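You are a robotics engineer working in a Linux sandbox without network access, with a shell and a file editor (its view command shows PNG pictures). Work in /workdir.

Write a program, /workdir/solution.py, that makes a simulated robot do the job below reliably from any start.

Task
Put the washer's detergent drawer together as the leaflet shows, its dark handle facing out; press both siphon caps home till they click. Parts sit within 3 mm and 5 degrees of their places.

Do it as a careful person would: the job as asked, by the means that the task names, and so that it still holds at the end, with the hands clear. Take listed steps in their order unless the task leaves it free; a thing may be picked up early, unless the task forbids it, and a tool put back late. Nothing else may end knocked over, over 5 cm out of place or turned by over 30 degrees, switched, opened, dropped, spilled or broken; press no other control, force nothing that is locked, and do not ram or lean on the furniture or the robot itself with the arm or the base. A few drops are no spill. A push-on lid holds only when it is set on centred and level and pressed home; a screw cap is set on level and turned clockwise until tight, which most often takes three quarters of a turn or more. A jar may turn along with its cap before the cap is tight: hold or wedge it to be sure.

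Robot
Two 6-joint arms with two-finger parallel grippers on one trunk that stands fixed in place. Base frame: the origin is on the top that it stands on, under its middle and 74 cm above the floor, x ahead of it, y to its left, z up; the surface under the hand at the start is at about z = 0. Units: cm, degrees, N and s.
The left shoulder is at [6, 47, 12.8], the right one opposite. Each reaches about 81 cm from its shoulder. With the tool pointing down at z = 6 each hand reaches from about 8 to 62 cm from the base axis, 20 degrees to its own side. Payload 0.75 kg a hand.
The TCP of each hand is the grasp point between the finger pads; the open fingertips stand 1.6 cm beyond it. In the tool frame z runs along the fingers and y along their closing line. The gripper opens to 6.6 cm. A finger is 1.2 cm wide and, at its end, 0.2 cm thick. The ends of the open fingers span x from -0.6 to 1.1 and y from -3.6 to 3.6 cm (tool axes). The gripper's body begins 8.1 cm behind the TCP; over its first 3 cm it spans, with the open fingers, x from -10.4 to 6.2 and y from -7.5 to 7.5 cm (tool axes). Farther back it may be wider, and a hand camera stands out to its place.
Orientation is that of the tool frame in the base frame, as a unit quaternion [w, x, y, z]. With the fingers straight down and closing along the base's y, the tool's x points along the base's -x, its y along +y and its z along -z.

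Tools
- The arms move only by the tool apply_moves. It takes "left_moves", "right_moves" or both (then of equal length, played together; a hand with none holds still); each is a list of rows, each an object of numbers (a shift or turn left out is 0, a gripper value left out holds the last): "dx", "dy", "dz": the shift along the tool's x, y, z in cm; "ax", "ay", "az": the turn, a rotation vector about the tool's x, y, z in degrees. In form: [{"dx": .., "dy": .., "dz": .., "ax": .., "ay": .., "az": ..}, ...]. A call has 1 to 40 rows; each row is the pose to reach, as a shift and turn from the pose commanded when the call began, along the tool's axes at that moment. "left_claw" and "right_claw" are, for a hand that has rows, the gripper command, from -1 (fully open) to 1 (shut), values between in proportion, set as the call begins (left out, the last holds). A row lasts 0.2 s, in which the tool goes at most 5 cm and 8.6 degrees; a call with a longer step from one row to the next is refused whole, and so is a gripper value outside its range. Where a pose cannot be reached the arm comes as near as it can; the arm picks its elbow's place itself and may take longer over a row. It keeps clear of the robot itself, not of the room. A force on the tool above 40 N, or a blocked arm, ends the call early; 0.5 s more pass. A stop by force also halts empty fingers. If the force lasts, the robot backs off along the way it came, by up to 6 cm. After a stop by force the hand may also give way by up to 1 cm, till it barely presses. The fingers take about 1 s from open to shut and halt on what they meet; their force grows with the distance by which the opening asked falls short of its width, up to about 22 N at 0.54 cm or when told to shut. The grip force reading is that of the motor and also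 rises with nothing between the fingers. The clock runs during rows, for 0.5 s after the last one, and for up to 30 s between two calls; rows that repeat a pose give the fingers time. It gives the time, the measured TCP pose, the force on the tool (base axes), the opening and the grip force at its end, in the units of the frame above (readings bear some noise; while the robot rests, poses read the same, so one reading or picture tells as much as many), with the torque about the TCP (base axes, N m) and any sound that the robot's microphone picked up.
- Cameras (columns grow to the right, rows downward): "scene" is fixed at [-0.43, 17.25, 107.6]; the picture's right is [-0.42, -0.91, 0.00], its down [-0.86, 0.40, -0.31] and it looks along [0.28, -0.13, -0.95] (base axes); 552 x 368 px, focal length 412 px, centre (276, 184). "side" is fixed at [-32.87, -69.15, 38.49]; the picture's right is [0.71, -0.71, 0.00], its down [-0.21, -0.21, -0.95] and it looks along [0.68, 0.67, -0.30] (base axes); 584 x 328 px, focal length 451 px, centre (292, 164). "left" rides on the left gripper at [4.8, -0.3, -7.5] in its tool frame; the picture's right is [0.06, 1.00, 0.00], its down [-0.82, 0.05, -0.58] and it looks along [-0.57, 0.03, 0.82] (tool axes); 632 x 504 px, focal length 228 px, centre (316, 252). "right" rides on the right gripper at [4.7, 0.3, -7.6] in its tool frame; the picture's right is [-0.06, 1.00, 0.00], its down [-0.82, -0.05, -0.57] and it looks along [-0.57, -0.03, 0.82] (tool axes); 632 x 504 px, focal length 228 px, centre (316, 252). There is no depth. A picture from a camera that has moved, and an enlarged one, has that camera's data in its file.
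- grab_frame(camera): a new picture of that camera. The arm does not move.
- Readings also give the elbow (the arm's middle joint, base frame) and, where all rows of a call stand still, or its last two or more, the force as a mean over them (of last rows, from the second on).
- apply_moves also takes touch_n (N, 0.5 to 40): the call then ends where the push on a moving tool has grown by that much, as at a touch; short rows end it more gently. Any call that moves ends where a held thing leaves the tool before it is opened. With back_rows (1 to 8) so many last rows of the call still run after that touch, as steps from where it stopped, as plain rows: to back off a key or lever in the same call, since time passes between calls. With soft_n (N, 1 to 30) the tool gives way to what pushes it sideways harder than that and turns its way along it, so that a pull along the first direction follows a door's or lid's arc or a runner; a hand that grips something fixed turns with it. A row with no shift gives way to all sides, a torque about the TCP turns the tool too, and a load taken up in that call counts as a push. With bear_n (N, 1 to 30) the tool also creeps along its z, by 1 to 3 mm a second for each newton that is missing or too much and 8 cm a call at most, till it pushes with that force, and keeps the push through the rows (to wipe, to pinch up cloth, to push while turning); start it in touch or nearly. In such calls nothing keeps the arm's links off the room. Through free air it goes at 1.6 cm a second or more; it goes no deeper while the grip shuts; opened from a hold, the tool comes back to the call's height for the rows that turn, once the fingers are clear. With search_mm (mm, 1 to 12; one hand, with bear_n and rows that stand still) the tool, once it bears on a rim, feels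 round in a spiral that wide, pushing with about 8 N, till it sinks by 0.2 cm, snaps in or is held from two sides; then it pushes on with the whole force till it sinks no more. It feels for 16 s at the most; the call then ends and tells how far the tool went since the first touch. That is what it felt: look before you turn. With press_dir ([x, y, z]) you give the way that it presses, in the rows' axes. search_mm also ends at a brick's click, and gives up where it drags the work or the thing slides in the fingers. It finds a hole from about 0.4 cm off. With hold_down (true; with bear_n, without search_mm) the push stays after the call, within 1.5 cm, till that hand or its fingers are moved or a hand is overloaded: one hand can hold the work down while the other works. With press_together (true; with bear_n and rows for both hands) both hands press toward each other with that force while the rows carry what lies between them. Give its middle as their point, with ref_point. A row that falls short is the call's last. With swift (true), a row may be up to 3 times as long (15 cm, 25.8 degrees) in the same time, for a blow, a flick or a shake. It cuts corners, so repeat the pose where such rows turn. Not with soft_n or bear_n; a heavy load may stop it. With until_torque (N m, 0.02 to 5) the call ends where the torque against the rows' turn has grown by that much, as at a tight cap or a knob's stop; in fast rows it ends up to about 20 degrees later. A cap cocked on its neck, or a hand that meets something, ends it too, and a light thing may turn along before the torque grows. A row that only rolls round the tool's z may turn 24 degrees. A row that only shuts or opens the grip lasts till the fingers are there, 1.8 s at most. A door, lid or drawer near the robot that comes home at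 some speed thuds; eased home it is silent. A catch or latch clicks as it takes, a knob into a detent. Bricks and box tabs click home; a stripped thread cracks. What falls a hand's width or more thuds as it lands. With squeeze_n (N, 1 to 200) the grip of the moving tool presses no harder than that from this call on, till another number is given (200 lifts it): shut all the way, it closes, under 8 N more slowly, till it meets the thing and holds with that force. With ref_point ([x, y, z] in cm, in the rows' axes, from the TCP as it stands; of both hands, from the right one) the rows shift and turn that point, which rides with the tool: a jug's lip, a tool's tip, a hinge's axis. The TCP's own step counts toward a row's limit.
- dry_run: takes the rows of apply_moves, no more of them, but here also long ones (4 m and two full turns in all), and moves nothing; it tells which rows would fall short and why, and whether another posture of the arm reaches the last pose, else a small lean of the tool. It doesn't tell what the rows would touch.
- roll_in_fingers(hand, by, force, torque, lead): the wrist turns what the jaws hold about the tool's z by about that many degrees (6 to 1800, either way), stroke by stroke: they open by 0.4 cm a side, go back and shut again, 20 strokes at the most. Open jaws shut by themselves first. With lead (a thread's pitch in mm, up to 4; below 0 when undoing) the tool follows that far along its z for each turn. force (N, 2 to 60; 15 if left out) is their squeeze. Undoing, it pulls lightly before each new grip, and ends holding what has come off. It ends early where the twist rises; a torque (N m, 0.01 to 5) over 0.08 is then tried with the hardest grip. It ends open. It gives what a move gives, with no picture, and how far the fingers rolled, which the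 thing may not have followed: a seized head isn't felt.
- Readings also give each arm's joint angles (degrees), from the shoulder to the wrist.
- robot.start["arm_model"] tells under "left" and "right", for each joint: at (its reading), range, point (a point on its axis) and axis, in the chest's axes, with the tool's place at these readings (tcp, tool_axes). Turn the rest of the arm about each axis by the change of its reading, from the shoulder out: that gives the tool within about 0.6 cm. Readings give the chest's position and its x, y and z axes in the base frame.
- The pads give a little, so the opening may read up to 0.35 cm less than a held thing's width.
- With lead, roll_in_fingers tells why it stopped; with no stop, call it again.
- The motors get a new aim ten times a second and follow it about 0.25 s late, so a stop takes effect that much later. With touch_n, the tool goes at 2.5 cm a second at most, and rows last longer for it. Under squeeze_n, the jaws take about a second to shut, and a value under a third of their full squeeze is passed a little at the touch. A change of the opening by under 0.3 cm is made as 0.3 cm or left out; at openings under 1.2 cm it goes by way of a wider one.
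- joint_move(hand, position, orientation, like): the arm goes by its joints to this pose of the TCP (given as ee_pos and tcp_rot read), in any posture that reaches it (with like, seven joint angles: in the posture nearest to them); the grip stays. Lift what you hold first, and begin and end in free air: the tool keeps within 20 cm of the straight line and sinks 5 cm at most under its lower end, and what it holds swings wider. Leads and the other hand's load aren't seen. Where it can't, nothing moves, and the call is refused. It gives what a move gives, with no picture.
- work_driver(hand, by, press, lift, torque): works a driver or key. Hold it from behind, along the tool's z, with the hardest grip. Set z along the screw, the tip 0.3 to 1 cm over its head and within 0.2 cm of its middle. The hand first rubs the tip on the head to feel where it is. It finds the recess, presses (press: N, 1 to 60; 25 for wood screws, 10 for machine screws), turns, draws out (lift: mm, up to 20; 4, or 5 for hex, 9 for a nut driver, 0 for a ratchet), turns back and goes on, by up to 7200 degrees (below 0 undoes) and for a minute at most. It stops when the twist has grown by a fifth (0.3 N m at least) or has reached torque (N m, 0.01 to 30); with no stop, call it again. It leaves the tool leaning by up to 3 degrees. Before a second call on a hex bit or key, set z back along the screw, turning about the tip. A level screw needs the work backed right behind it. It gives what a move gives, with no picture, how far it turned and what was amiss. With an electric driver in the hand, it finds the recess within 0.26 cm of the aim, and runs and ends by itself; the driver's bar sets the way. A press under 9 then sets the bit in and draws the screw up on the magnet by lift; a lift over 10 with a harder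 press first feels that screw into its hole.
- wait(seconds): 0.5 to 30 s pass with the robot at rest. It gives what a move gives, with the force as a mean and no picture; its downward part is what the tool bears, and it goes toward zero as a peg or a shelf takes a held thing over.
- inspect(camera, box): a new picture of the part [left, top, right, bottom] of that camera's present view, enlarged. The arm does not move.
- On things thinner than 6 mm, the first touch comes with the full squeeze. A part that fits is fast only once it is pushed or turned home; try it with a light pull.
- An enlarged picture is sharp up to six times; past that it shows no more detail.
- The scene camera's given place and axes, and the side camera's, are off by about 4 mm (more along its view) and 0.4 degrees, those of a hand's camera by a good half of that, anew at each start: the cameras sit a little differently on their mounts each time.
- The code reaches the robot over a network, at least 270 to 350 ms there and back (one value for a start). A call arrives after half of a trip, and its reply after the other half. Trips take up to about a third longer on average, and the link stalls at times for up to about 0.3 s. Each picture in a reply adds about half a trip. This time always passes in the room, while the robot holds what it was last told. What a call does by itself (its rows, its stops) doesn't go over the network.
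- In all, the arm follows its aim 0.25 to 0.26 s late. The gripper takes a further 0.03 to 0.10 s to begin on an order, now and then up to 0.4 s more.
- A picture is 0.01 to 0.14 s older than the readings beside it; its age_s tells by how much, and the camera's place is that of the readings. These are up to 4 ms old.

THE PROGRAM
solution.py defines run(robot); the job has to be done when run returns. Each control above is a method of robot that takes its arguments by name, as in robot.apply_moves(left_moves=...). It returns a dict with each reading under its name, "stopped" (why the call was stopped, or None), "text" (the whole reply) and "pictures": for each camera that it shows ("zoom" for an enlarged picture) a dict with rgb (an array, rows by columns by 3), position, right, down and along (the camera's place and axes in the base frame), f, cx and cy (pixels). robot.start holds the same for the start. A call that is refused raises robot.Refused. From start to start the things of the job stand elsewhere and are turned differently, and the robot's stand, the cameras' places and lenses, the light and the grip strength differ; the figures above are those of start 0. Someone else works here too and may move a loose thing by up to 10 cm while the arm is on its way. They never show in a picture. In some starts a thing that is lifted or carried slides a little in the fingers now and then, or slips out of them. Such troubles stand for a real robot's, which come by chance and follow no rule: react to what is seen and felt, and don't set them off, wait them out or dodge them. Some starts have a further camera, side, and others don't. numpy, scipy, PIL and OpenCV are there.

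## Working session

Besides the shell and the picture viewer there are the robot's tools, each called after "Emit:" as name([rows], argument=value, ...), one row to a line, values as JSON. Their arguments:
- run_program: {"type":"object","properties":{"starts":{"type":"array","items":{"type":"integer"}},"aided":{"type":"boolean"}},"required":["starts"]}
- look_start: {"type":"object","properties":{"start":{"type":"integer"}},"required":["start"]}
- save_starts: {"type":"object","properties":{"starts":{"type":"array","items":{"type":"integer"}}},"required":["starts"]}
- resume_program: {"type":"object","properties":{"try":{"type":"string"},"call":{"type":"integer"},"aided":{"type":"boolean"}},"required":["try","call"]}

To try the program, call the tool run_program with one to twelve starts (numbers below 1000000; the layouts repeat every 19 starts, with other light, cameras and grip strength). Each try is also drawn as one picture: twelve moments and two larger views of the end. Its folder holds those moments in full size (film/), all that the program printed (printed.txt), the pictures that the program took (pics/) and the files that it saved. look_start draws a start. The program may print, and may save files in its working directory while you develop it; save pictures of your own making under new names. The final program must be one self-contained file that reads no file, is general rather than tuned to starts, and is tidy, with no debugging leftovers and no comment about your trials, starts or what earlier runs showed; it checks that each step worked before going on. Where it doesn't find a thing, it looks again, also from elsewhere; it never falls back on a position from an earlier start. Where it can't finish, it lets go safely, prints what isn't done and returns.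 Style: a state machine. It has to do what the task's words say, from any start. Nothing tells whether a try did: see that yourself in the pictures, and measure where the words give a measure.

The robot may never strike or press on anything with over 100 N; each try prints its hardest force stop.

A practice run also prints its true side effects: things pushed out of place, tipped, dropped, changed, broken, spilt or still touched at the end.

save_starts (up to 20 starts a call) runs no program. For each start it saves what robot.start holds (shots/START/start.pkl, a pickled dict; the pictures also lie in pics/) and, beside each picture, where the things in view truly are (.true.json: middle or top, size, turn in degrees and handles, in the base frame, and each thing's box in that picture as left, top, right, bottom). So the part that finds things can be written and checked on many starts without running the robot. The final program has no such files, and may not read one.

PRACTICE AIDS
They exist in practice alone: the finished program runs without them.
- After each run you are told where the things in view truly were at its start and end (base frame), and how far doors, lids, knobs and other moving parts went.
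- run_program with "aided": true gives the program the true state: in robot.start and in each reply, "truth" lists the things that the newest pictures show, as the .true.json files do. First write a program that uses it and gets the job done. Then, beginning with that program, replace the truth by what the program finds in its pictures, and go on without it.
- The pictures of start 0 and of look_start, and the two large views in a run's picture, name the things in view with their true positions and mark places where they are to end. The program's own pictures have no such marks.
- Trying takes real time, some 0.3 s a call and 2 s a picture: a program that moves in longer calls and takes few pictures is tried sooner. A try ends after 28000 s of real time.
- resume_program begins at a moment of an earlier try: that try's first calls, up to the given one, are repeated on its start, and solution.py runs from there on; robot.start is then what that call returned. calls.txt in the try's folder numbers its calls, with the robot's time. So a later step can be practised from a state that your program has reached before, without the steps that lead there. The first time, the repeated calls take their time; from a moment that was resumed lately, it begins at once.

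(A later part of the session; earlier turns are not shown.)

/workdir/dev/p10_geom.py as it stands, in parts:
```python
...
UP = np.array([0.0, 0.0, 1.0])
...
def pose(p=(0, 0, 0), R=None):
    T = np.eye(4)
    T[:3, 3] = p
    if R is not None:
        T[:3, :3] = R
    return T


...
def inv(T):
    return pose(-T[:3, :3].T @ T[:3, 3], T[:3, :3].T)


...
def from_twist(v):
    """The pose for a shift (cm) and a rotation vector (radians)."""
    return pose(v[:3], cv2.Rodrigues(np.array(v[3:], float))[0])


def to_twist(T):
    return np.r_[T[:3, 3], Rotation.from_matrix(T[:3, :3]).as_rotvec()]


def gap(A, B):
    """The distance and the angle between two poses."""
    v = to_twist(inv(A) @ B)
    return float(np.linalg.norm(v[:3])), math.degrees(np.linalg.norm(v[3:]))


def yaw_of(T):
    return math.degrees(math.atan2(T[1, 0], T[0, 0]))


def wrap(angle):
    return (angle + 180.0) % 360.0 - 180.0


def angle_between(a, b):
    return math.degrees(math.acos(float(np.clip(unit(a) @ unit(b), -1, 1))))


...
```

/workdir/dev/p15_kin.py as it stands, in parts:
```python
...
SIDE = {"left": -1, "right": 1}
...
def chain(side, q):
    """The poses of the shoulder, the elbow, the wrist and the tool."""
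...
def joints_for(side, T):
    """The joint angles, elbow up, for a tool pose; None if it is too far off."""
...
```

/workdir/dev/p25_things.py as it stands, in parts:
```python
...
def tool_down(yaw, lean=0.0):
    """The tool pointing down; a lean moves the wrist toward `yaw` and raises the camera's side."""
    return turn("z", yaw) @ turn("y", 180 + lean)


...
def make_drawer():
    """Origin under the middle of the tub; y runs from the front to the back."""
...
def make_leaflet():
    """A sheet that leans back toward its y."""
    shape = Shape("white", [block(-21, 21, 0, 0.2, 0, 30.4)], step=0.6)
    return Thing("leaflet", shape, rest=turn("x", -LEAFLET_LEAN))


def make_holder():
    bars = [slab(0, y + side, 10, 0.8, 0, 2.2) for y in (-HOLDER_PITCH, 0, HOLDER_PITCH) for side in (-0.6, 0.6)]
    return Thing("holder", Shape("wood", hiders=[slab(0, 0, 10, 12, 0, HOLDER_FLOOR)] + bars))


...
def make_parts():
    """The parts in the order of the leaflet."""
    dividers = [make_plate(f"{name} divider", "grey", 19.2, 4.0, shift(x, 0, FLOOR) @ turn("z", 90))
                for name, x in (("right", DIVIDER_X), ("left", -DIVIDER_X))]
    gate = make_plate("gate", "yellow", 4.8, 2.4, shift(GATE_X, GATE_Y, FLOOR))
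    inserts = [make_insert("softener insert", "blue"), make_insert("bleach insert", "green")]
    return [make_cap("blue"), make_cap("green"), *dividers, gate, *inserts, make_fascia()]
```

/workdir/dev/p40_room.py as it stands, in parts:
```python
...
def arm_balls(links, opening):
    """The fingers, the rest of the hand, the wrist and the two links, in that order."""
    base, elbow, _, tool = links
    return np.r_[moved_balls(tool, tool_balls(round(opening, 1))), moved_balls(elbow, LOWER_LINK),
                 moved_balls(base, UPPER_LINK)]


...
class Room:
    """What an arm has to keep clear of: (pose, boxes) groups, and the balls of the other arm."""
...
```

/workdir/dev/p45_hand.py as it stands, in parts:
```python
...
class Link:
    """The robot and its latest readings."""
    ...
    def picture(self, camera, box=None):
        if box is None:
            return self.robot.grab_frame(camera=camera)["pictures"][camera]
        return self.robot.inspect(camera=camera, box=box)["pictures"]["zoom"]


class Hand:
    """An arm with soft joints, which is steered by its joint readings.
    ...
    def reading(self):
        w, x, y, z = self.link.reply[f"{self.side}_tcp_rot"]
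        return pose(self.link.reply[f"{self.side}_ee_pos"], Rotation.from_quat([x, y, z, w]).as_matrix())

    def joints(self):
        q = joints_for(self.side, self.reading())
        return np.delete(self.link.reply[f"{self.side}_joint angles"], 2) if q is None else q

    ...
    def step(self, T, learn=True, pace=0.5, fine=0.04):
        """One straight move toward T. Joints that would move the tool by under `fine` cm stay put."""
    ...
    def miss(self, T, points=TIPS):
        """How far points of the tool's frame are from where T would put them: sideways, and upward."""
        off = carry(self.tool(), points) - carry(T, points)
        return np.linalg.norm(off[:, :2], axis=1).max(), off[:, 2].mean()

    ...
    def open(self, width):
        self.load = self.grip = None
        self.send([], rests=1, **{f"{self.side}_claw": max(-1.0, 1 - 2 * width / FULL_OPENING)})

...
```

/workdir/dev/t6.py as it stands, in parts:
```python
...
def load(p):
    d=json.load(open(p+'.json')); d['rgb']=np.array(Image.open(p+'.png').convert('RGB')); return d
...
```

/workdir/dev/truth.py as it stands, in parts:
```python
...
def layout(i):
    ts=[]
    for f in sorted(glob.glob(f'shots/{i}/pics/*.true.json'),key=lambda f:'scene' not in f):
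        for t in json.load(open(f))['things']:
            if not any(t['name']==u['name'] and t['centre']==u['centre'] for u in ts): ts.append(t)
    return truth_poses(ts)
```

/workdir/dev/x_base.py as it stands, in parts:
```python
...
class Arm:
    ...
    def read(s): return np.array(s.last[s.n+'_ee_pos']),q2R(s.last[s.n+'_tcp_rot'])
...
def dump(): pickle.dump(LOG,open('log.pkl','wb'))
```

```bash
cd /workdir && cat dev/lib.py dev/build.py dev/truth.py dev/t12.py dev/t10.py dev/t11.py dev/x_base.py; ls; ls runs shots shots/0 shots/0/pics
```

```text
import glob,os,pickle,sys,json,time
from PIL import Image,ImageDraw
_d=os.path.dirname(os.path.abspath(__file__))
for _f in sorted(glob.glob(_d+'/p[0-9][0-9]_*.py')):
    exec(compile(open(_f).read(),_f,'exec'))
if os.path.exists('tmp/a.png'): os.remove('tmp/a.png')
np.set_printoptions(precision=2,suppress=True,linewidth=170)
def draw(view,edges,k=2,text='',crop=None):
    im=cv2.resize(view.rgb.clip(0,255).astype(np.uint8),None,fx=k,fy=k,interpolation=cv2.INTER_CUBIC)
    for e in edges:
        if e.view is not view or not len(e.p): continue
        u=view.pixels(carry(e.part.T,e.p))
        if hasattr(e,'found'):
            ok=((np.abs(e.misfit()[0])<2*e.sharpness()[:,None])*e.weight).max(1)>0.2; op=e.open
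        else: ok=op=np.ones(len(u),bool)
        for q,o,v in zip(u,ok,op):
            cv2.circle(im,tuple(np.round(((q+.5)*k-.5)*16).astype(int)),16,(0,255,255) if o else (255,0,0) if v else (255,0,255),-1,cv2.LINE_AA,4)
    if crop is not None: im=np.ascontiguousarray(im[int(crop[1]*k):int(crop[3]*k),int(crop[0]*k):int(crop[2]*k)])
    if text: cv2.putText(im,text,(5,20),0,0.6,(255,255,0),2)
    return im
def sheet(ims,cols,out='tmp/a.png',w=None):
    if w: ims=[cv2.resize(i,(w,int(i.shape[0]*w/i.shape[1])),interpolation=cv2.INTER_AREA) for i in ims]
    h=max(i.shape[0] for i in ims); w=max(i.shape[1] for i in ims); rows=(len(ims)+cols-1)//cols
    W=np.zeros((h*rows,w*cols,3),np.uint8)
    for j,i in enumerate(ims): W[j//cols*h:j//cols*h+i.shape[0],j%cols*w:j%cols*w+i.shape[1]]=i
    Image.fromarray(W).save(out)
def wire(view,T,boxes,im,k,col=(255,0,0)):
    for b in boxes:
        c=np.array([[b[i,0],b[j,1],b[l,2]] for i in (0,1) for j in (0,1) for l in (0,1)])
        u=((view.pixels(carry(T,c))+.5)*k-.5)*16
        for i in range(8):
            for m in (1,2,4):
                if not i&m: cv2.line(im,tuple(u[i].astype(int)),tuple(u[i|m].astype(int)),col,1,cv2.LINE_AA,4)
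def darkmask(rgb):
    m=(cv2.GaussianBlur(rgb.astype(np.float32),(0,0),1).max(2)<42).astype(np.uint8)
    m=cv2.morphologyEx(m,cv2.MORPH_OPEN,np.ones((7,7),np.uint8))
    return cv2.dilate(m,np.ones((7,7),np.uint8)).astype(np.float32)
def rect(view,T,o,ea,eb,ra,rb,k=120,text='',grid=0.5):
    a=np.arange(ra[0],ra[1],1/k); b=np.arange(rb[1],rb[0],-1/k)
    P=np.array(o,float)+a[None,:,None]*np.array(ea)+b[:,None,None]*np.array(eb)
    u=view.pixels(carry(T,P)).astype(np.float32)
    im=cv2.remap(view.rgb,u,None,cv2.INTER_CUBIC).clip(0,255)
    im=(im*min(4,245/np.percentile(im.max(2),99.5))).clip(0,255).astype(np.uint8)
    ov=im.copy()
    for x in np.arange(np.ceil(ra[0]/grid)*grid,ra[1],grid):
        c=int(round((x-ra[0])*k)); cv2.line(ov,(c,0),(c,im.shape[0]),(255,0,0),1); cv2.putText(im,f'{x:g}',(c+2,im.shape[0]-5),0,0.45,(255,0,255),1)
    for y in np.arange(np.ceil(rb[0]/grid)*grid,rb[1],grid):
        c=int(round((rb[1]-y)*k)); cv2.line(ov,(0,c),(im.shape[1],c),(255,0,0),1); cv2.putText(im,f'{y:g}',(2,c-2),0,0.45,(255,0,255),1)
    im=cv2.addWeighted(im,.7,ov,.3,0)
    cv2.putText(im,text,(40,20),0,0.6,(0,255,255),2)
    return im
def tri(obs,T):
    A=np.zeros((3,3));b=np.zeros(3)
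    for v,u in obs:
        d=unit(v.rays(u)); P=np.eye(3)-np.outer(d,d); A+=P; b+=P@v.camera.T[:3,3]
    X=np.linalg.solve(A,b); return carry(inv(T),X),[np.round(v.pixels(X)-u,1).tolist() for v,u in obs]
"""build.py [extra files]: concatenates dev/p*.py (and extras) into solution.py"""
import glob,sys
parts=[open(f).read().strip('\n') for f in sorted(glob.glob('dev/p[0-9][0-9]_*.py'))+sys.argv[1:]]
open('solution.py','w').write('\n\n\n'.join(parts)+'\n')
compile(open('solution.py').read(),'solution.py','exec')
print(sum(p.count('\n')+3 for p in parts),'lines')
def truth_poses(things):
    """name -> pose in my frames (upright/resting only)"""
    out={}; k=0
    for t in things:
        n=t['name']; c=t['centre']; Z=shift(c[0],c[1],0)@turn('z',t['yaw']); z0=t['foot_top_z'][0]
        if 'body' in n: out['drawer']=Z@shift(0,1.05)
        elif 'divider' in n: out[('right','left')[k]+' divider']=Z@turn('z',90)@shift(z=z0); k+=1
        elif 'gate' in n: out['gate']=Z@turn('z',90)@shift(z=z0)
        elif 'holder' in n: out['holder']=Z@turn('z',90)
        elif 'insert' in n: out[n]=Z@shift(z=z0)
        elif 'fascia' in n: out['fascia']=Z@shift(0,.2,z0)
        elif 'cap' in n: out[n.split()[0]+' cap']=Z@shift(-2.8,0,1.05)@turn('y',90) if t['foot_top_z'][1]-z0<3 else Z@shift(z=z0)
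        elif 'leaflet' in n: out['leaflet']=Z@shift(0,-9.65)@turn('x',-30)
    return out
def layout(i):
    ts=[]
    for f in sorted(glob.glob(f'shots/{i}/pics/*.true.json'),key=lambda f:'scene' not in f):
        for t in json.load(open(f))['things']:
            if not any(t['name']==u['name'] and t['centre']==u['centre'] for u in ts): ts.append(t)
    return truth_poses(ts)
from lib import *
exec(open('dev/truth.py').read())
class R: pass
class W:
    def room(s,*skip):
        g=[(np.eye(4),FURNITURE)]+[(t.T,t.shape.boxes) for t in s.things if t not in skip and t.T is not None]
        if s.lf.T is not None: x=s.lf.T[0,3]+19; g.append((np.eye(4),[block(x,x+20,-99,99,-9,150)]))
        return Room(g)
for i in eval(sys.argv[1]):
    r=R(); r.start=pickle.load(open(f'shots/{i}/start.pkl','rb')); link=Link(r); w=W(); w.hands=[Hand(link,s) for s in SIDE]
    P=layout(i); w.parts=make_parts(); w.drawer,w.lf,ho=make_drawer(),make_leaflet(),make_holder(); w.things=w.parts+[w.drawer,w.lf,ho]
    for t in w.things: t.T=P.get(t.name)
    rng=np.random.default_rng(0); s=''; t0=time.time()
    for p in w.parts:
        s+=' |'
        for k in range(4):
            m=plan_move(w,p,rng)
            if m is None: s+=' NONE'; break
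            s+=f" {m.hand.side[0]}{angle_between((m.start@m.grip.T)[:3,2],-UP):.0f}:{m.cost:.1f}"
            if m.purpose=='shove': s+='(shove %.1f %.0f)'%(np.linalg.norm(carry(m.end,m.thing.shape.middle)-m.thing.middle()),gap(m.start,m.end)[1])
            elif m.thing is not p: s+='(%s)'%m.thing.name
            m.thing.T=m.end
            for o in w.parts:
                if o.seated: o.T=w.drawer.T@o.seat
            if m.purpose=='seat': break
        p.T=w.drawer.T@p.seat; p.seated=True
    print(i,s,'%.1fs'%(time.time()-t0))
from lib import *
cal={}
for n,(m,o) in pickle.load(open('tmp/cal1.pkl','rb')).items(): cal[n]=Calibration(n,m); cal[n].offsets=o
def V(l,cam=None):
    c=cal[l['cam']]; v=View(l['pic'],cam)
    if cam is None: v.camera.T=c.camera(joints_for(c.side,v.told@inv(c.told_mount)))
    return v
L=pickle.load(open('runs/006_start1/log.pkl','rb'))
def P(x,y,z,yaw): return shift(x,y,z)@turn('z',yaw)
def go(ids,parts,reach=20):
    vs=[V(L[i]) for i in ids]
    ed,cov=fit([(v,p) for v in vs for p in parts],[Tie(v.camera,.25,.3) for v in vs]+[Tie(p,(.3,.3,.03),(2,2,3)) for p in parts],parts,reach)
    print([(round(e.support()[0]),e.support()[1]) for e in ed]); return vs,ed
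if __name__=='__main__':
    ims=[]
    ins=Node(P(-1.2,-17.5,0,96),insert_shape('green')); vs,ed=go([9,10,13],[ins]); ims+=[draw(v,ed,1) for v in vs[1:]]
    pl=[Node(P(24.3,27,.8,-20),plate_shape('grey',19.2,4,.25)),Node(P(21.2,18.5,.8,-20),plate_shape('grey',19.2,4,.25)),Node(P(22.75,22.75,.8,-20),plate_shape('yellow',4.8,2.4,.15))]
    vs,ed=go([18,19,21,23,25],pl,12); ims+=[draw(v,ed,1) for v in vs]
    fa=Node(P(13.5,-24.5,0,-90)@shift(0,.2),fascia_shape()); vs,ed=go([5,7],[fa],12); ims+=[draw(v,ed,1) for v in vs]
    sheet(ims,3)
from t10 import *
def ins_shape(h,w,t,tl,tt):
    walls=[slab(x,0,w,5.4,0,h) for x in (-2.45+w/2,2.45-w/2)]+[slab(0,y,4.9-2*w,w,0,h) for y in (-2.7+w/2,2.7-w/2)]
    return Shape('green',walls+[slab(0,0,tl,tt,h,t)],[slab(0,0,4.4,4.9,0,0.3),slab(0,0,4.4,0.4,0,h)],step=.15)
for h,w,t,tl,tt in [(4,.25,5.8,3,.4),(4,.25,5.8,2.6,.4),(3.8,.25,5.8,2.6,.4),(3.9,.25,5.8,2.6,.4),(3.8,.25,5.8,2.8,.4),(3.8,.2,5.8,2.6,.4),(3.6,.25,5.8,2.6,.4),(3.8,.25,5.8,2.4,.4),(3.8,.3,5.8,2.6,.4)]:
    ins=Node(P(-1.2,-17.5,0,96),ins_shape(h,w,t,tl,tt)); print(h,w,t,tl,tt,end=' '); vs,ed=go([9,10,13],[ins])
ins=Node(P(-1.2,-17.5,0,96),ins_shape(3.8,.25,5.8,2.6,.4)); vs,ed=go([9,10,13],[ins]); ims=[draw(vs[2],ed,1)]
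pl=[Node(P(24.3,27,.8,-20),plate_shape('grey',19.2,4,.25)),Node(P(21.2,18.5,.8,-20),plate_shape('grey',19.2,4,.25)),Node(P(22.75,22.75,.8,-20),plate_shape('yellow',4.8,2.4,.15))]
vs,ed=go([18,19,21,23,25],pl,12)
for p in pl: print(to_twist(inv(pl[2].T)@p.T)*[1,1,1,57,57,57])
ims.append(rect(vs[0],pl[1].T,[0,.15,0],[1,0,0],[0,0,1],(-10.5,-6.5),(-1,2.5),k=140))
ims.append(rect(vs[2],pl[2].T,[0,0,1.4],[1,0,0],[0,1,0],(-6,6),(-5,5),k=50))
ims.append(rect(vs[3],pl[2].T,[0,0,1.4],[0,1,0],[1,0,0],(-6.5,6.5),(-6,4),k=48))
fa=Node(P(13.5,-24.5,0,-90)@shift(0,.2),fascia_shape()); vs,ed=go([5,7],[fa],12); print(fa.T)
L5=pickle.load(open('runs/005_start1/log.pkl','rb'))
ims+=[L5[i]['pic']['rgb'] for i in (18,20,21,22,16)]
sheet(ims,3)
import numpy as np, time, pickle
from scipy.spatial.transform import Rotation as Rot
def q2R(q): return Rot.from_quat([q[1],q[2],q[3],q[0]]).as_matrix()
def R2q(R):
    q=Rot.from_matrix(R).as_quat(); return [float(q[3]),float(q[0]),float(q[1]),float(q[2])]
def rot(ax,a): return Rot.from_euler(ax,a,degrees=True).as_matrix()
def down(yaw,lean=0): return rot('z',yaw)@np.diag([-1.,1,-1])@rot('y',lean)
LOG=[]
class Arm:
    def __init__(s,robot,name):
        s.r=robot; s.n=name; s.last=robot.start; s.p,s.R=s.read()
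    def read(s): return np.array(s.last[s.n+'_ee_pos']),q2R(s.last[s.n+'_tcp_rot'])
    def go(s,p,R,step=3.0,astep=7.0,hold=2,**kw):
        p=np.array(p,float); d=s.R.T@(p-s.p); w=Rot.from_matrix(s.R.T@R).as_rotvec(degrees=True)
        n=max(1,int(np.ceil(max(np.linalg.norm(d)/step,np.linalg.norm(w)/astep))))
        rows=[dict(zip(('dx','dy','dz','ax','ay','az'),map(float,np.r_[d,w]*min(1,(i+1)/n)))) for i in range(n+hold)]
        s.last=s.r.apply_moves(**{s.n+'_moves':rows},**kw)
        s.p,s.R=p,R
        if s.last['stopped']: print('STOP',s.last['stopped'])
        return s.last
    def shot(s,box=None,tag='',cam=None):
        cam=cam or s.n
        r=s.r.inspect(camera=cam,box=[int(b) for b in box]) if box is not None else s.r.grab_frame(camera=cam)
        p=dict(list(r['pictures'].values())[0])
        LOG.append(dict(pic=p,cam=cam,tag=tag,read={k:v for k,v in s.last.items() if k not in('pictures','text')},cmd=(s.p,s.R),truth=r.get('truth')))
        return p
    def zoom(s,pt,k,tag=''):
        p,R=s.read(); c=p+R@[4.75,0,-7.55]; sg=1 if s.n=='left' else -1
        Rc=R@np.array([[.06*sg,1,0],[-.82,.05*sg,-.575],[-.57,.03*sg,.82]]).T
        v=Rc.T@(np.array(pt)-c); u=227.5*v[:2]/v[2]+[316,252]; h=np.array([316,252])/k
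        u=np.clip(u,h,[632,504]-h)
        return s.shot(np.r_[u-h,u+h],tag)
def dump(): pickle.dump(LOG,open('log.pkl','wb'))
dev
mont.py
pics
runs
shots
solution.py
start0
tmp
runs:
002_start1
003_start1
004_start1
005_start1
006_start1
007_start1
008_start1
009_start7
010_start1
010_start20
010_start39
011_start1
011_start10
011_start20
011_start9
012_start1
012_start20
012_start9
013_start39
013_start7

shots:
0
1
10
11
12
13
14
15
16
17
18
2
3
4
5
6
7
8
9

shots/0:
pics
start.pkl

shots/0/pics:
000_left.json
000_left.png
000_left.true.json
000_right.json
000_right.png
000_right.true.json
000_scene.json
000_scene.png
000_scene.true.json
000_side.json
000_side.png
000_side.true.json
```

View /workdir/start0/pics/000_scene.png

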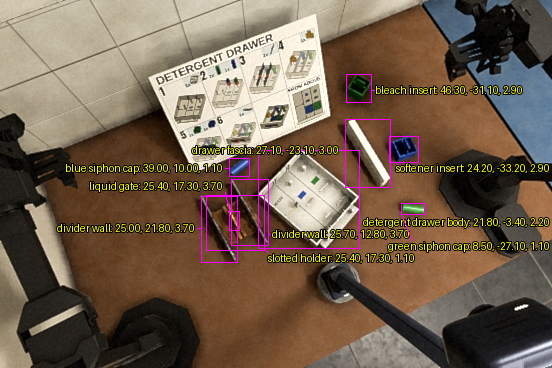

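```bash
cd /workdir && cat shots/0/pics/000_scene.true.json | head -c 3500; echo; python - <<'E'
import pickle,cv2,numpy as np
from PIL import Image
ims=[]
for i in range(19):
    s=pickle.load(open(f'shots/{i}/start.pkl','rb'))
    p=s['pictures']['scene']; ims.append(cv2.resize(p['rgb'],(480,320),interpolation=cv2.INTER_AREA))
    print(i,p['rgb'].shape,round(p['f']),np.round(p['position']),list(s['pictures']))
W=np.zeros((320*5,480*4,3),np.uint8)
for j,i in enumerate(ims): W[j//4*320:j//4*320+320,j%4*480:j%4*480+480]=i
Image.fromarray(W).save('tmp/a.png')
E
```

```text
{"time_s": 0.0, "things": [{"name": "detergent drawer body", "centre": [21.8, -3.4, 2.2], "size": [17.0, 22.1, 4.4], "yaw": -67.0, "tilt": 0, "foot_top_z": [0.0, 4.4], "box": [258, 150, 359, 248]}, {"name": "divider wall", "centre": [25.0, 21.8, 3.7], "size": [0.3, 19.2, 5.8], "yaw": -85.0, "tilt": 0, "foot_top_z": [0.8, 6.6], "box": [201, 196, 237, 262]}, {"name": "divider wall", "centre": [25.7, 12.8, 3.7], "size": [0.3, 19.2, 5.8], "yaw": -85.0, "tilt": 0, "foot_top_z": [0.8, 6.6], "box": [231, 179, 268, 245]}, {"name": "liquid gate", "centre": [25.4, 17.3, 3.7], "size": [0.3, 4.8, 5.8], "yaw": -85.0, "tilt": 0, "foot_top_z": [0.8, 6.6], "box": [229, 211, 239, 230]}, {"name": "softener insert", "centre": [24.2, -33.2, 2.9], "size": [4.9, 5.4, 5.8], "yaw": -7.0, "tilt": 0, "foot_top_z": [0.0, 5.8], "box": [389, 136, 418, 162]}, {"name": "bleach insert", "centre": [46.3, -31.1, 2.9], "size": [4.9, 5.4, 5.8], "yaw": -148.0, "tilt": 0, "foot_top_z": [0.0, 5.8], "box": [346, 74, 371, 102]}, {"name": "drawer fascia", "centre": [27.1, -23.1, 3.0], "size": [19.0, 2.2, 6.0], "yaw": 1.0, "tilt": 0, "foot_top_z": [0.0, 6.0], "box": [345, 119, 390, 187]}, {"name": "blue siphon cap", "centre": [39.0, 10.0, 1.1],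 "size": [2.1, 2.1, 5.6], "yaw": -75.0, "tilt": 90, "foot_top_z": [0.0, 2.1], "box": [229, 158, 249, 176]}, {"name": "green siphon cap", "centre": [8.5, -27.1, 1.1], "size": [2.1, 2.1, 5.6], "yaw": 56.0, "tilt": 90, "foot_top_z": [0.0, 2.1], "box": [401, 203, 424, 214]}, {"name": "slotted holder", "centre": [25.4, 17.3, 1.1], "size": [12.0, 10.0, 2.2], "yaw": -85.0, "tilt": 0, "foot_top_z": [0.0, 2.2], "box": [206, 195, 264, 250]}]}
0 (368, 552, 3) 412 [ -0.  17. 108.] ['scene', 'right', 'left', 'side']
1 (368, 552, 3) 389 [-14.  -8. 111.] ['scene', 'right', 'left', 'side']
2 (368, 552, 3) 506 [-23.   0. 140.] ['scene', 'right', 'left', 'side']
3 (368, 552, 3) 434 [ -2.  -3. 102.] ['scene', 'right', 'left', 'side']
4 (368, 552, 3) 436 [  8.   2. 107.] ['scene', 'right', 'left', 'side']
5 (368, 552, 3) 494 [ 15.  15. 100.] ['scene', 'right', 'left', 'side']
6 (368, 552, 3) 506 [ -8. -21. 126.] ['scene', 'right', 'left', 'side']
7 (368, 552, 3) 255 [  6.  -5. 117.] ['scene', 'right', 'left', 'side']
8 (368, 552, 3) 506 [ -7.  45. 133.] ['scene', 'right', 'left', 'side']
9 (368, 552, 3) 383 [ -8. -14.  99.] ['scene', 'right', 'left', 'side']
10 (368, 552, 3) 372 [  5.   2. 102.] ['scene', 'right', 'left', 'side']
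11 (368, 552, 3) 415 [ -9.  -8. 101.] ['scene', 'right', 'left', 'side']
12 (368, 552, 3) 467 [ 10.   9. 104.] ['scene', 'right', 'left', 'side']
13 (368, 552, 3) 368 [ 40.  -2. 108.] ['scene', 'right', 'left', 'side']
14 (368, 552, 3) 385 [ 31. -28.  98.] ['scene', 'right', 'left', 'side']
15 (368, 552, 3) 344 [ 10. -16. 103.] ['scene', 'right', 'left', 'side']
16 (368, 552, 3) 444 [  6. -27. 103.] ['scene', 'right', 'left', 'side']
17 (368, 552, 3) 376 [ 27.  11. 106.] ['scene', 'right', 'left', 'side']
18 (368, 552, 3) 466 [  7. -11. 107.] ['scene', 'right', 'left', 'side']
```

View /workdir/tmp/a.png

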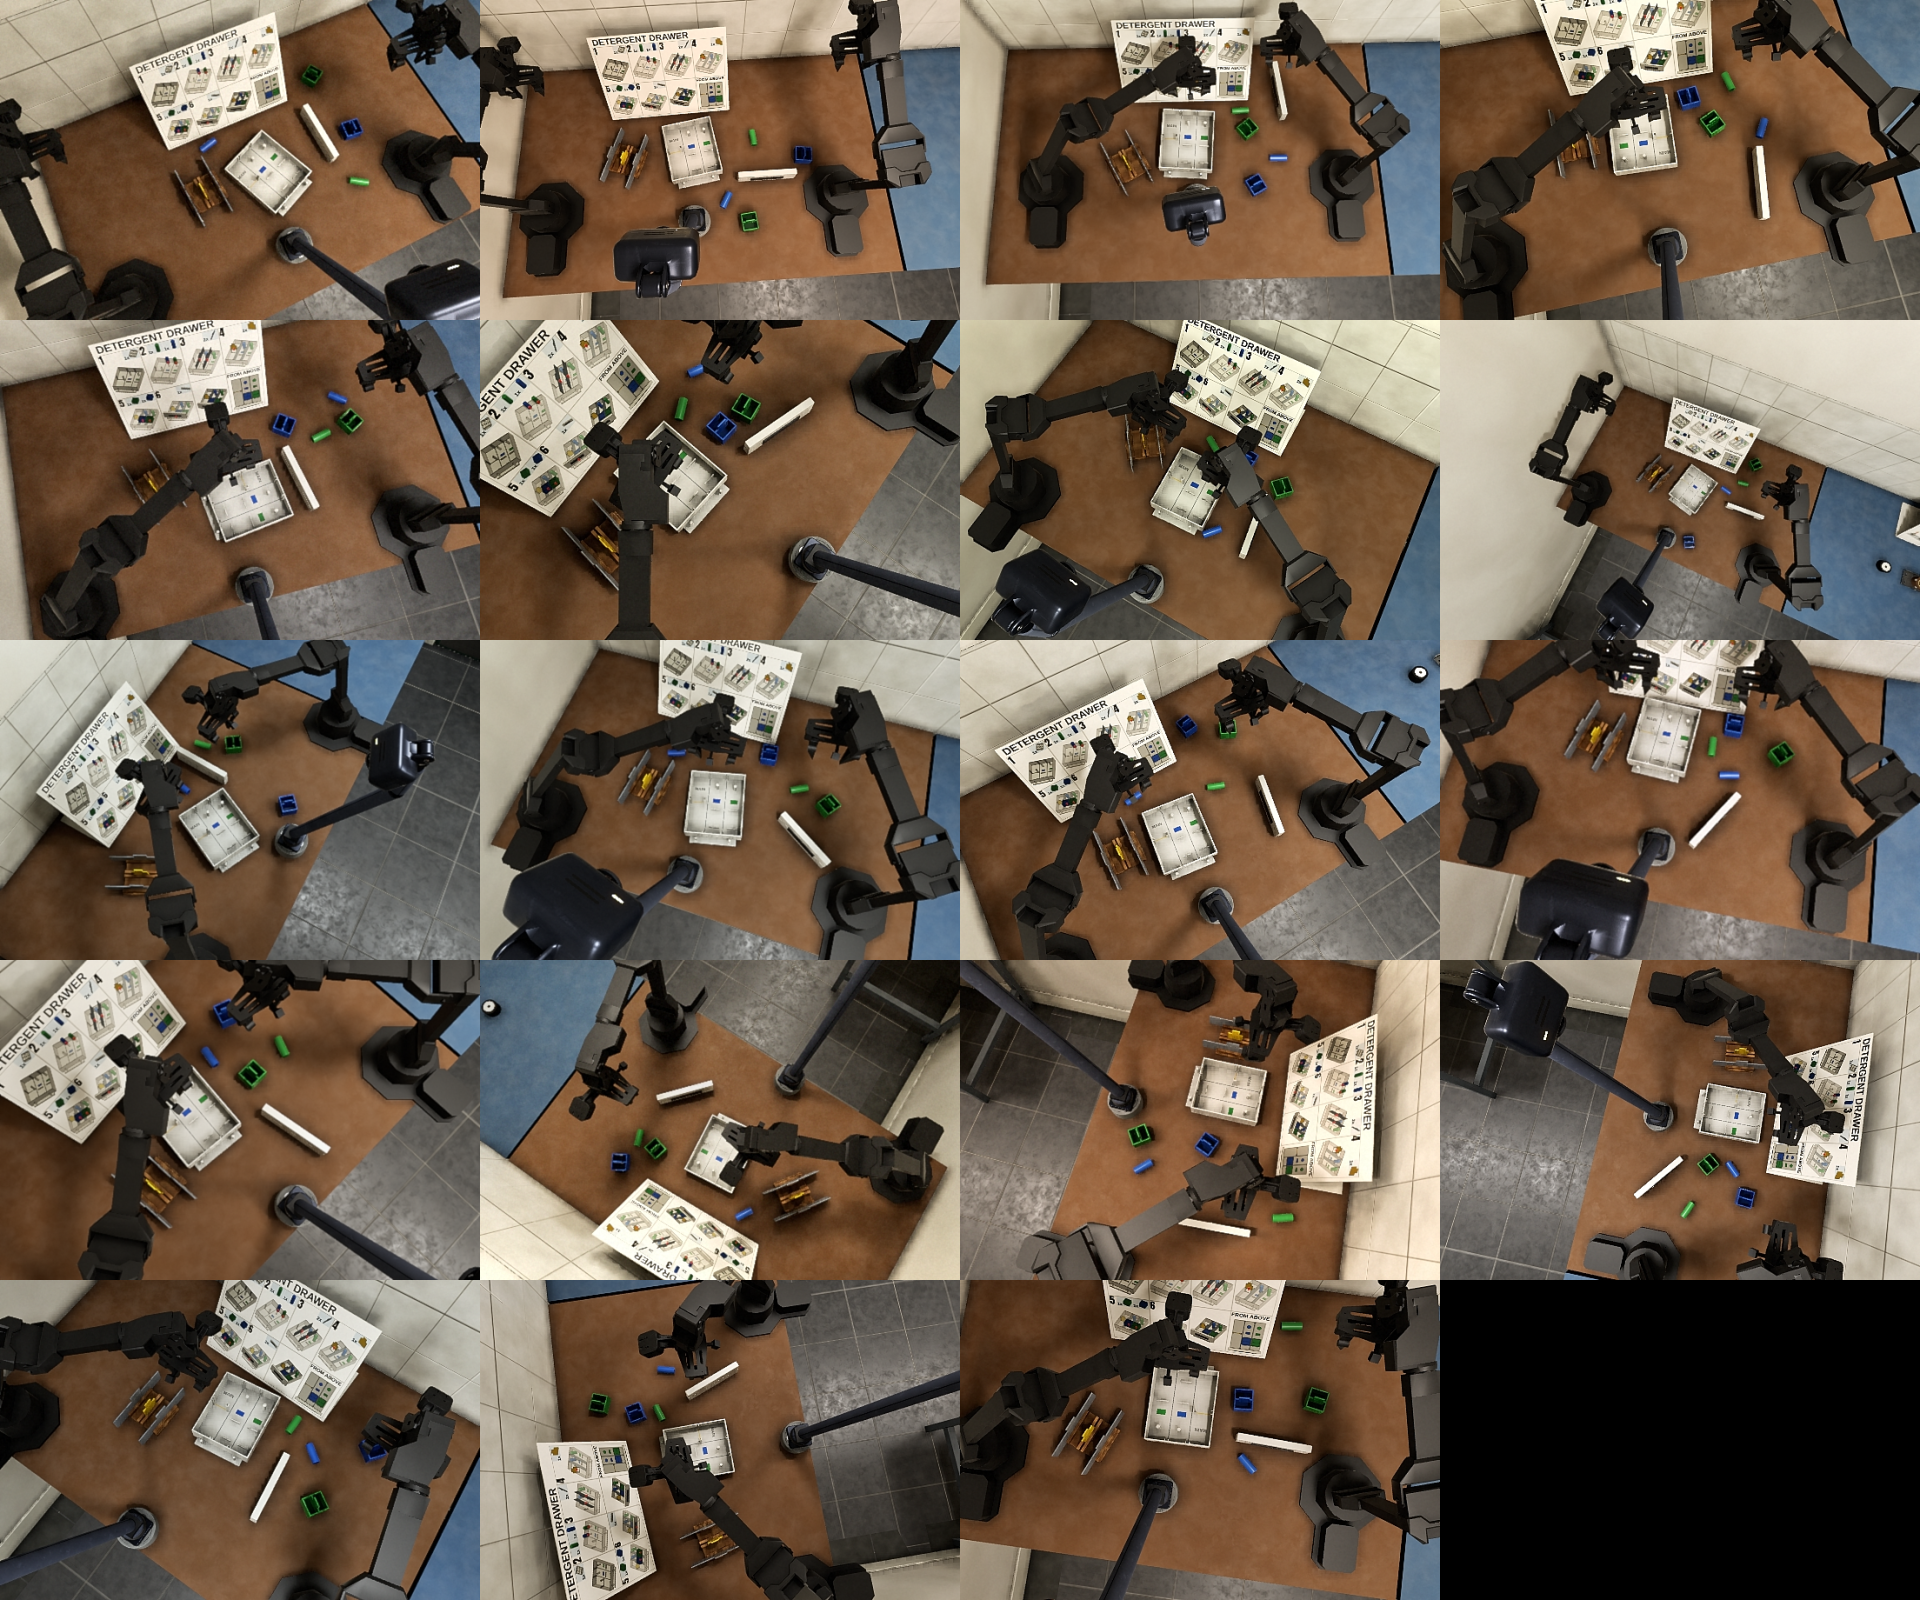

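```bash
cd /workdir && cat > dev/t14.py <<'E'
from lib import *
exec(open('dev/truth.py').read())
class R: pass
for i in range(19):
    r=R(); r.start=pickle.load(open(f'shots/{i}/start.pkl','rb')); link=Link(r); hands=[Hand(link,s) for s in SIDE]
    P=layout(i); things=make_parts()+[make_drawer(),make_leaflet(),make_holder()]
    g=[(np.eye(4),FURNITURE)]+[(P[t.name],t.shape.boxes) for t in things if t.name in P]
    room=Room(g); s=''
    for h in hands:
        A=h.reading(); B=pose((26,-47*SIDE[h.side],27))@tool_down(0)
        tw=to_twist(inv(A)@B); qs=[joints_for(h.side,A@from_twist(tw*t)) for t in np.linspace(0,1,20)]
        cl=[room.gap(arm_balls(chain(h.side,q),6.6)[:-10]) for q in qs]
        s+=f" | {A[:3,3].round()} yaw {wrap(yaw_of(A)+180):.0f} lean {angle_between(A[:3,2],-UP):.0f} cl {cl[0]:.1f}>{min(cl):.1f} hr {min(map(headroom,qs)):.0f}"
    L=P.get('leaflet'); print(i,s,None if L is None else (L[:2,3].round(1),round(yaw_of(L))),P['drawer'][:2,3].round(),round(yaw_of(P['drawer'])))
E
python dev/t14.py
```

```text
0  | [40. 47. 29.] yaw 0 lean 1 cl 10.3>10.3 hr 20 | [ 28. -42.  30.] yaw -0 lean 0 cl 22.8>22.0 hr 18 None [23. -3.] -67
1  | [40. 47. 20.] yaw -0 lean 1 cl 10.5>10.4 hr 22 | [ 34. -45.  35.] yaw 0 lean 0 cl 30.0>20.8 hr 9 (array([39.,  7.]), -88) [25. -0.] -81
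2  | [29.  2. 21.] yaw -0 lean 1 cl 10.5>10.4 hr 13 | [ 34. -25.  28.] yaw 0 lean 1 cl 13.3>13.3 hr 21 (array([34.4,  3. ]), -90) [20.  3.] -94
3  | [29.  2. 21.] yaw -0 lean 1 cl 15.5>10.4 hr 13 | [ 36. -29.  28.] yaw 0 lean 0 cl 19.3>19.3 hr 22 (array([47.2, -1.4]), -91) [31.  1.] 87
4  | [29.  0. 21.] yaw -0 lean 1 cl 15.4>10.4 hr 12 | [ 39. -39.  27.] yaw -0 lean 1 cl 19.2>19.2 hr 22 (array([49.6,  3.7]), -89) [23. -4.] -172
5  | [34.  9. 22.] yaw -0 lean 1 cl 15.5>10.4 hr 22 | [ 37. -20.  22.] yaw -0 lean 1 cl 14.5>14.5 hr 22 (array([54.8,  6.3]), -90) [37.  3.] -96
6  | [33. 13. 26.] yaw 0 lean 1 cl 18.3>10.4 hr 21 | [ 27. -10.  27.] yaw 0 lean 1 cl 19.2>19.2 hr 16 (array([54. ,  5.2]), -90) [31.  3.] -88
7  | [40. 47. 28.] yaw 0 lean 0 cl 10.5>10.4 hr 21 | [ 33. -34.  29.] yaw -0 lean 0 cl 21.4>19.7 hr 21 None [29. -3.] -103
8  | [32. 15. 27.] yaw -0 lean 1 cl 20.6>10.4 hr 20 | [ 33. -14.  22.] yaw -0 lean 1 cl 14.0>14.0 hr 22 (array([49.4,  8. ]), -90) [22.  7.] -116
9  | [29.  1. 21.] yaw -0 lean 1 cl 15.6>10.4 hr 12 | [ 36. -27.  26.] yaw -0 lean 0 cl 18.8>18.6 hr 22 (array([49.6,  7. ]), -90) [23. -2.] -77
10  | [35.  5. 22.] yaw -0 lean 1 cl 15.0>10.4 hr 16 | [ 37. -29.  24.] yaw -0 lean 1 cl 18.2>18.2 hr 22 (array([45.8,  8.7]), -90) [24. -1.] -98
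11  | [34. 12. 26.] yaw -0 lean 1 cl 17.9>10.4 hr 17 | [ 37. -20.  22.] yaw -0 lean 1 cl 12.5>12.5 hr 22 (array([44.4,  3. ]), -90) [32.  4.] -94
12  | [35.  6. 24.] yaw -0 lean 1 cl 17.9>10.4 hr 12 | [ 36. -22.  22.] yaw 0 lean 1 cl 14.7>14.7 hr 22 (array([51.8,  6.7]), -83) [34.  3.] -95
13  | [29. -0. 21.] yaw -0 lean 1 cl 15.4>10.4 hr 8 | [ 36. -37.  24.] yaw 0 lean 1 cl 17.2>17.2 hr 22 (array([53.2, -0.6]), -86) [34. -5.] -83
14  | [33. 12. 27.] yaw 0 lean 1 cl 20.9>10.4 hr 17 | [ 37. -20.  22.] yaw 0 lean 1 cl 14.8>14.7 hr 22 (array([47.9,  8.5]), -86) [30. 11.] -89
15  | [35.  3. 21.] yaw 0 lean 1 cl 9.4>9.4 hr 4 | [ 33. -30.  30.] yaw 0 lean 0 cl 23.2>22.1 hr 18 (array([39.6,  9.8]), -91) [24.  6.] -89
16  | [35.  6. 21.] yaw -0 lean 1 cl 14.4>10.4 hr 19 | [ 40. -40.  28.] yaw -0 lean 1 cl 22.7>20.9 hr 21 (array([53.2, -3.7]), -93) [39. -4.] -84
17  | [35.  6. 22.] yaw -0 lean 1 cl 15.6>10.4 hr 18 | [ 28. -21.  28.] yaw 0 lean 1 cl 20.9>20.6 hr 21 (array([52.6, 12.9]), -84) [32. -1.] 91
18  | [29. -1. 22.] yaw -0 lean 1 cl 14.9>10.4 hr -3 | [ 35. -38.  31.] yaw -0 lean 1 cl 20.6>20.4 hr 17 (array([39.4, -2. ]), -90) [23. -3.] 90
```

```bash
cd /workdir && cat > dev/x_collect.py <<'E'
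import pickle
def run(robot):
    link = Link(robot); hands = [Hand(link, s) for s in SIDE]
    for h in hands:
        T = pose((26, -47 * SIDE[h.side], 27)) @ tool_down(0)
        try:
            h.step(T, learn=False, pace=0.8)
        except Trouble as t:
            print(t, h.joints())
        print(h.side, h.miss(T), h.joints().round())
    r = robot.grab_frame(camera='scene')
    out = dict(full=r['pictures']['scene'], truth=r.get('truth'), reply={k: v for k, v in link.reply.items() if k != 'pictures'}, tiles=[])
    h, w = out['full']['rgb'].shape[:2]
    for j in range(4):
        for i in range(4):
            out['tiles'].append(link.picture('scene', [w * i // 4, h * j // 4, w * (i + 1) // 4, h * (j + 1) // 4]))
    pickle.dump(out, open('log.pkl', 'wb'))
E
python dev/build.py dev/x_collect.py
```

```text
1117 lines
```

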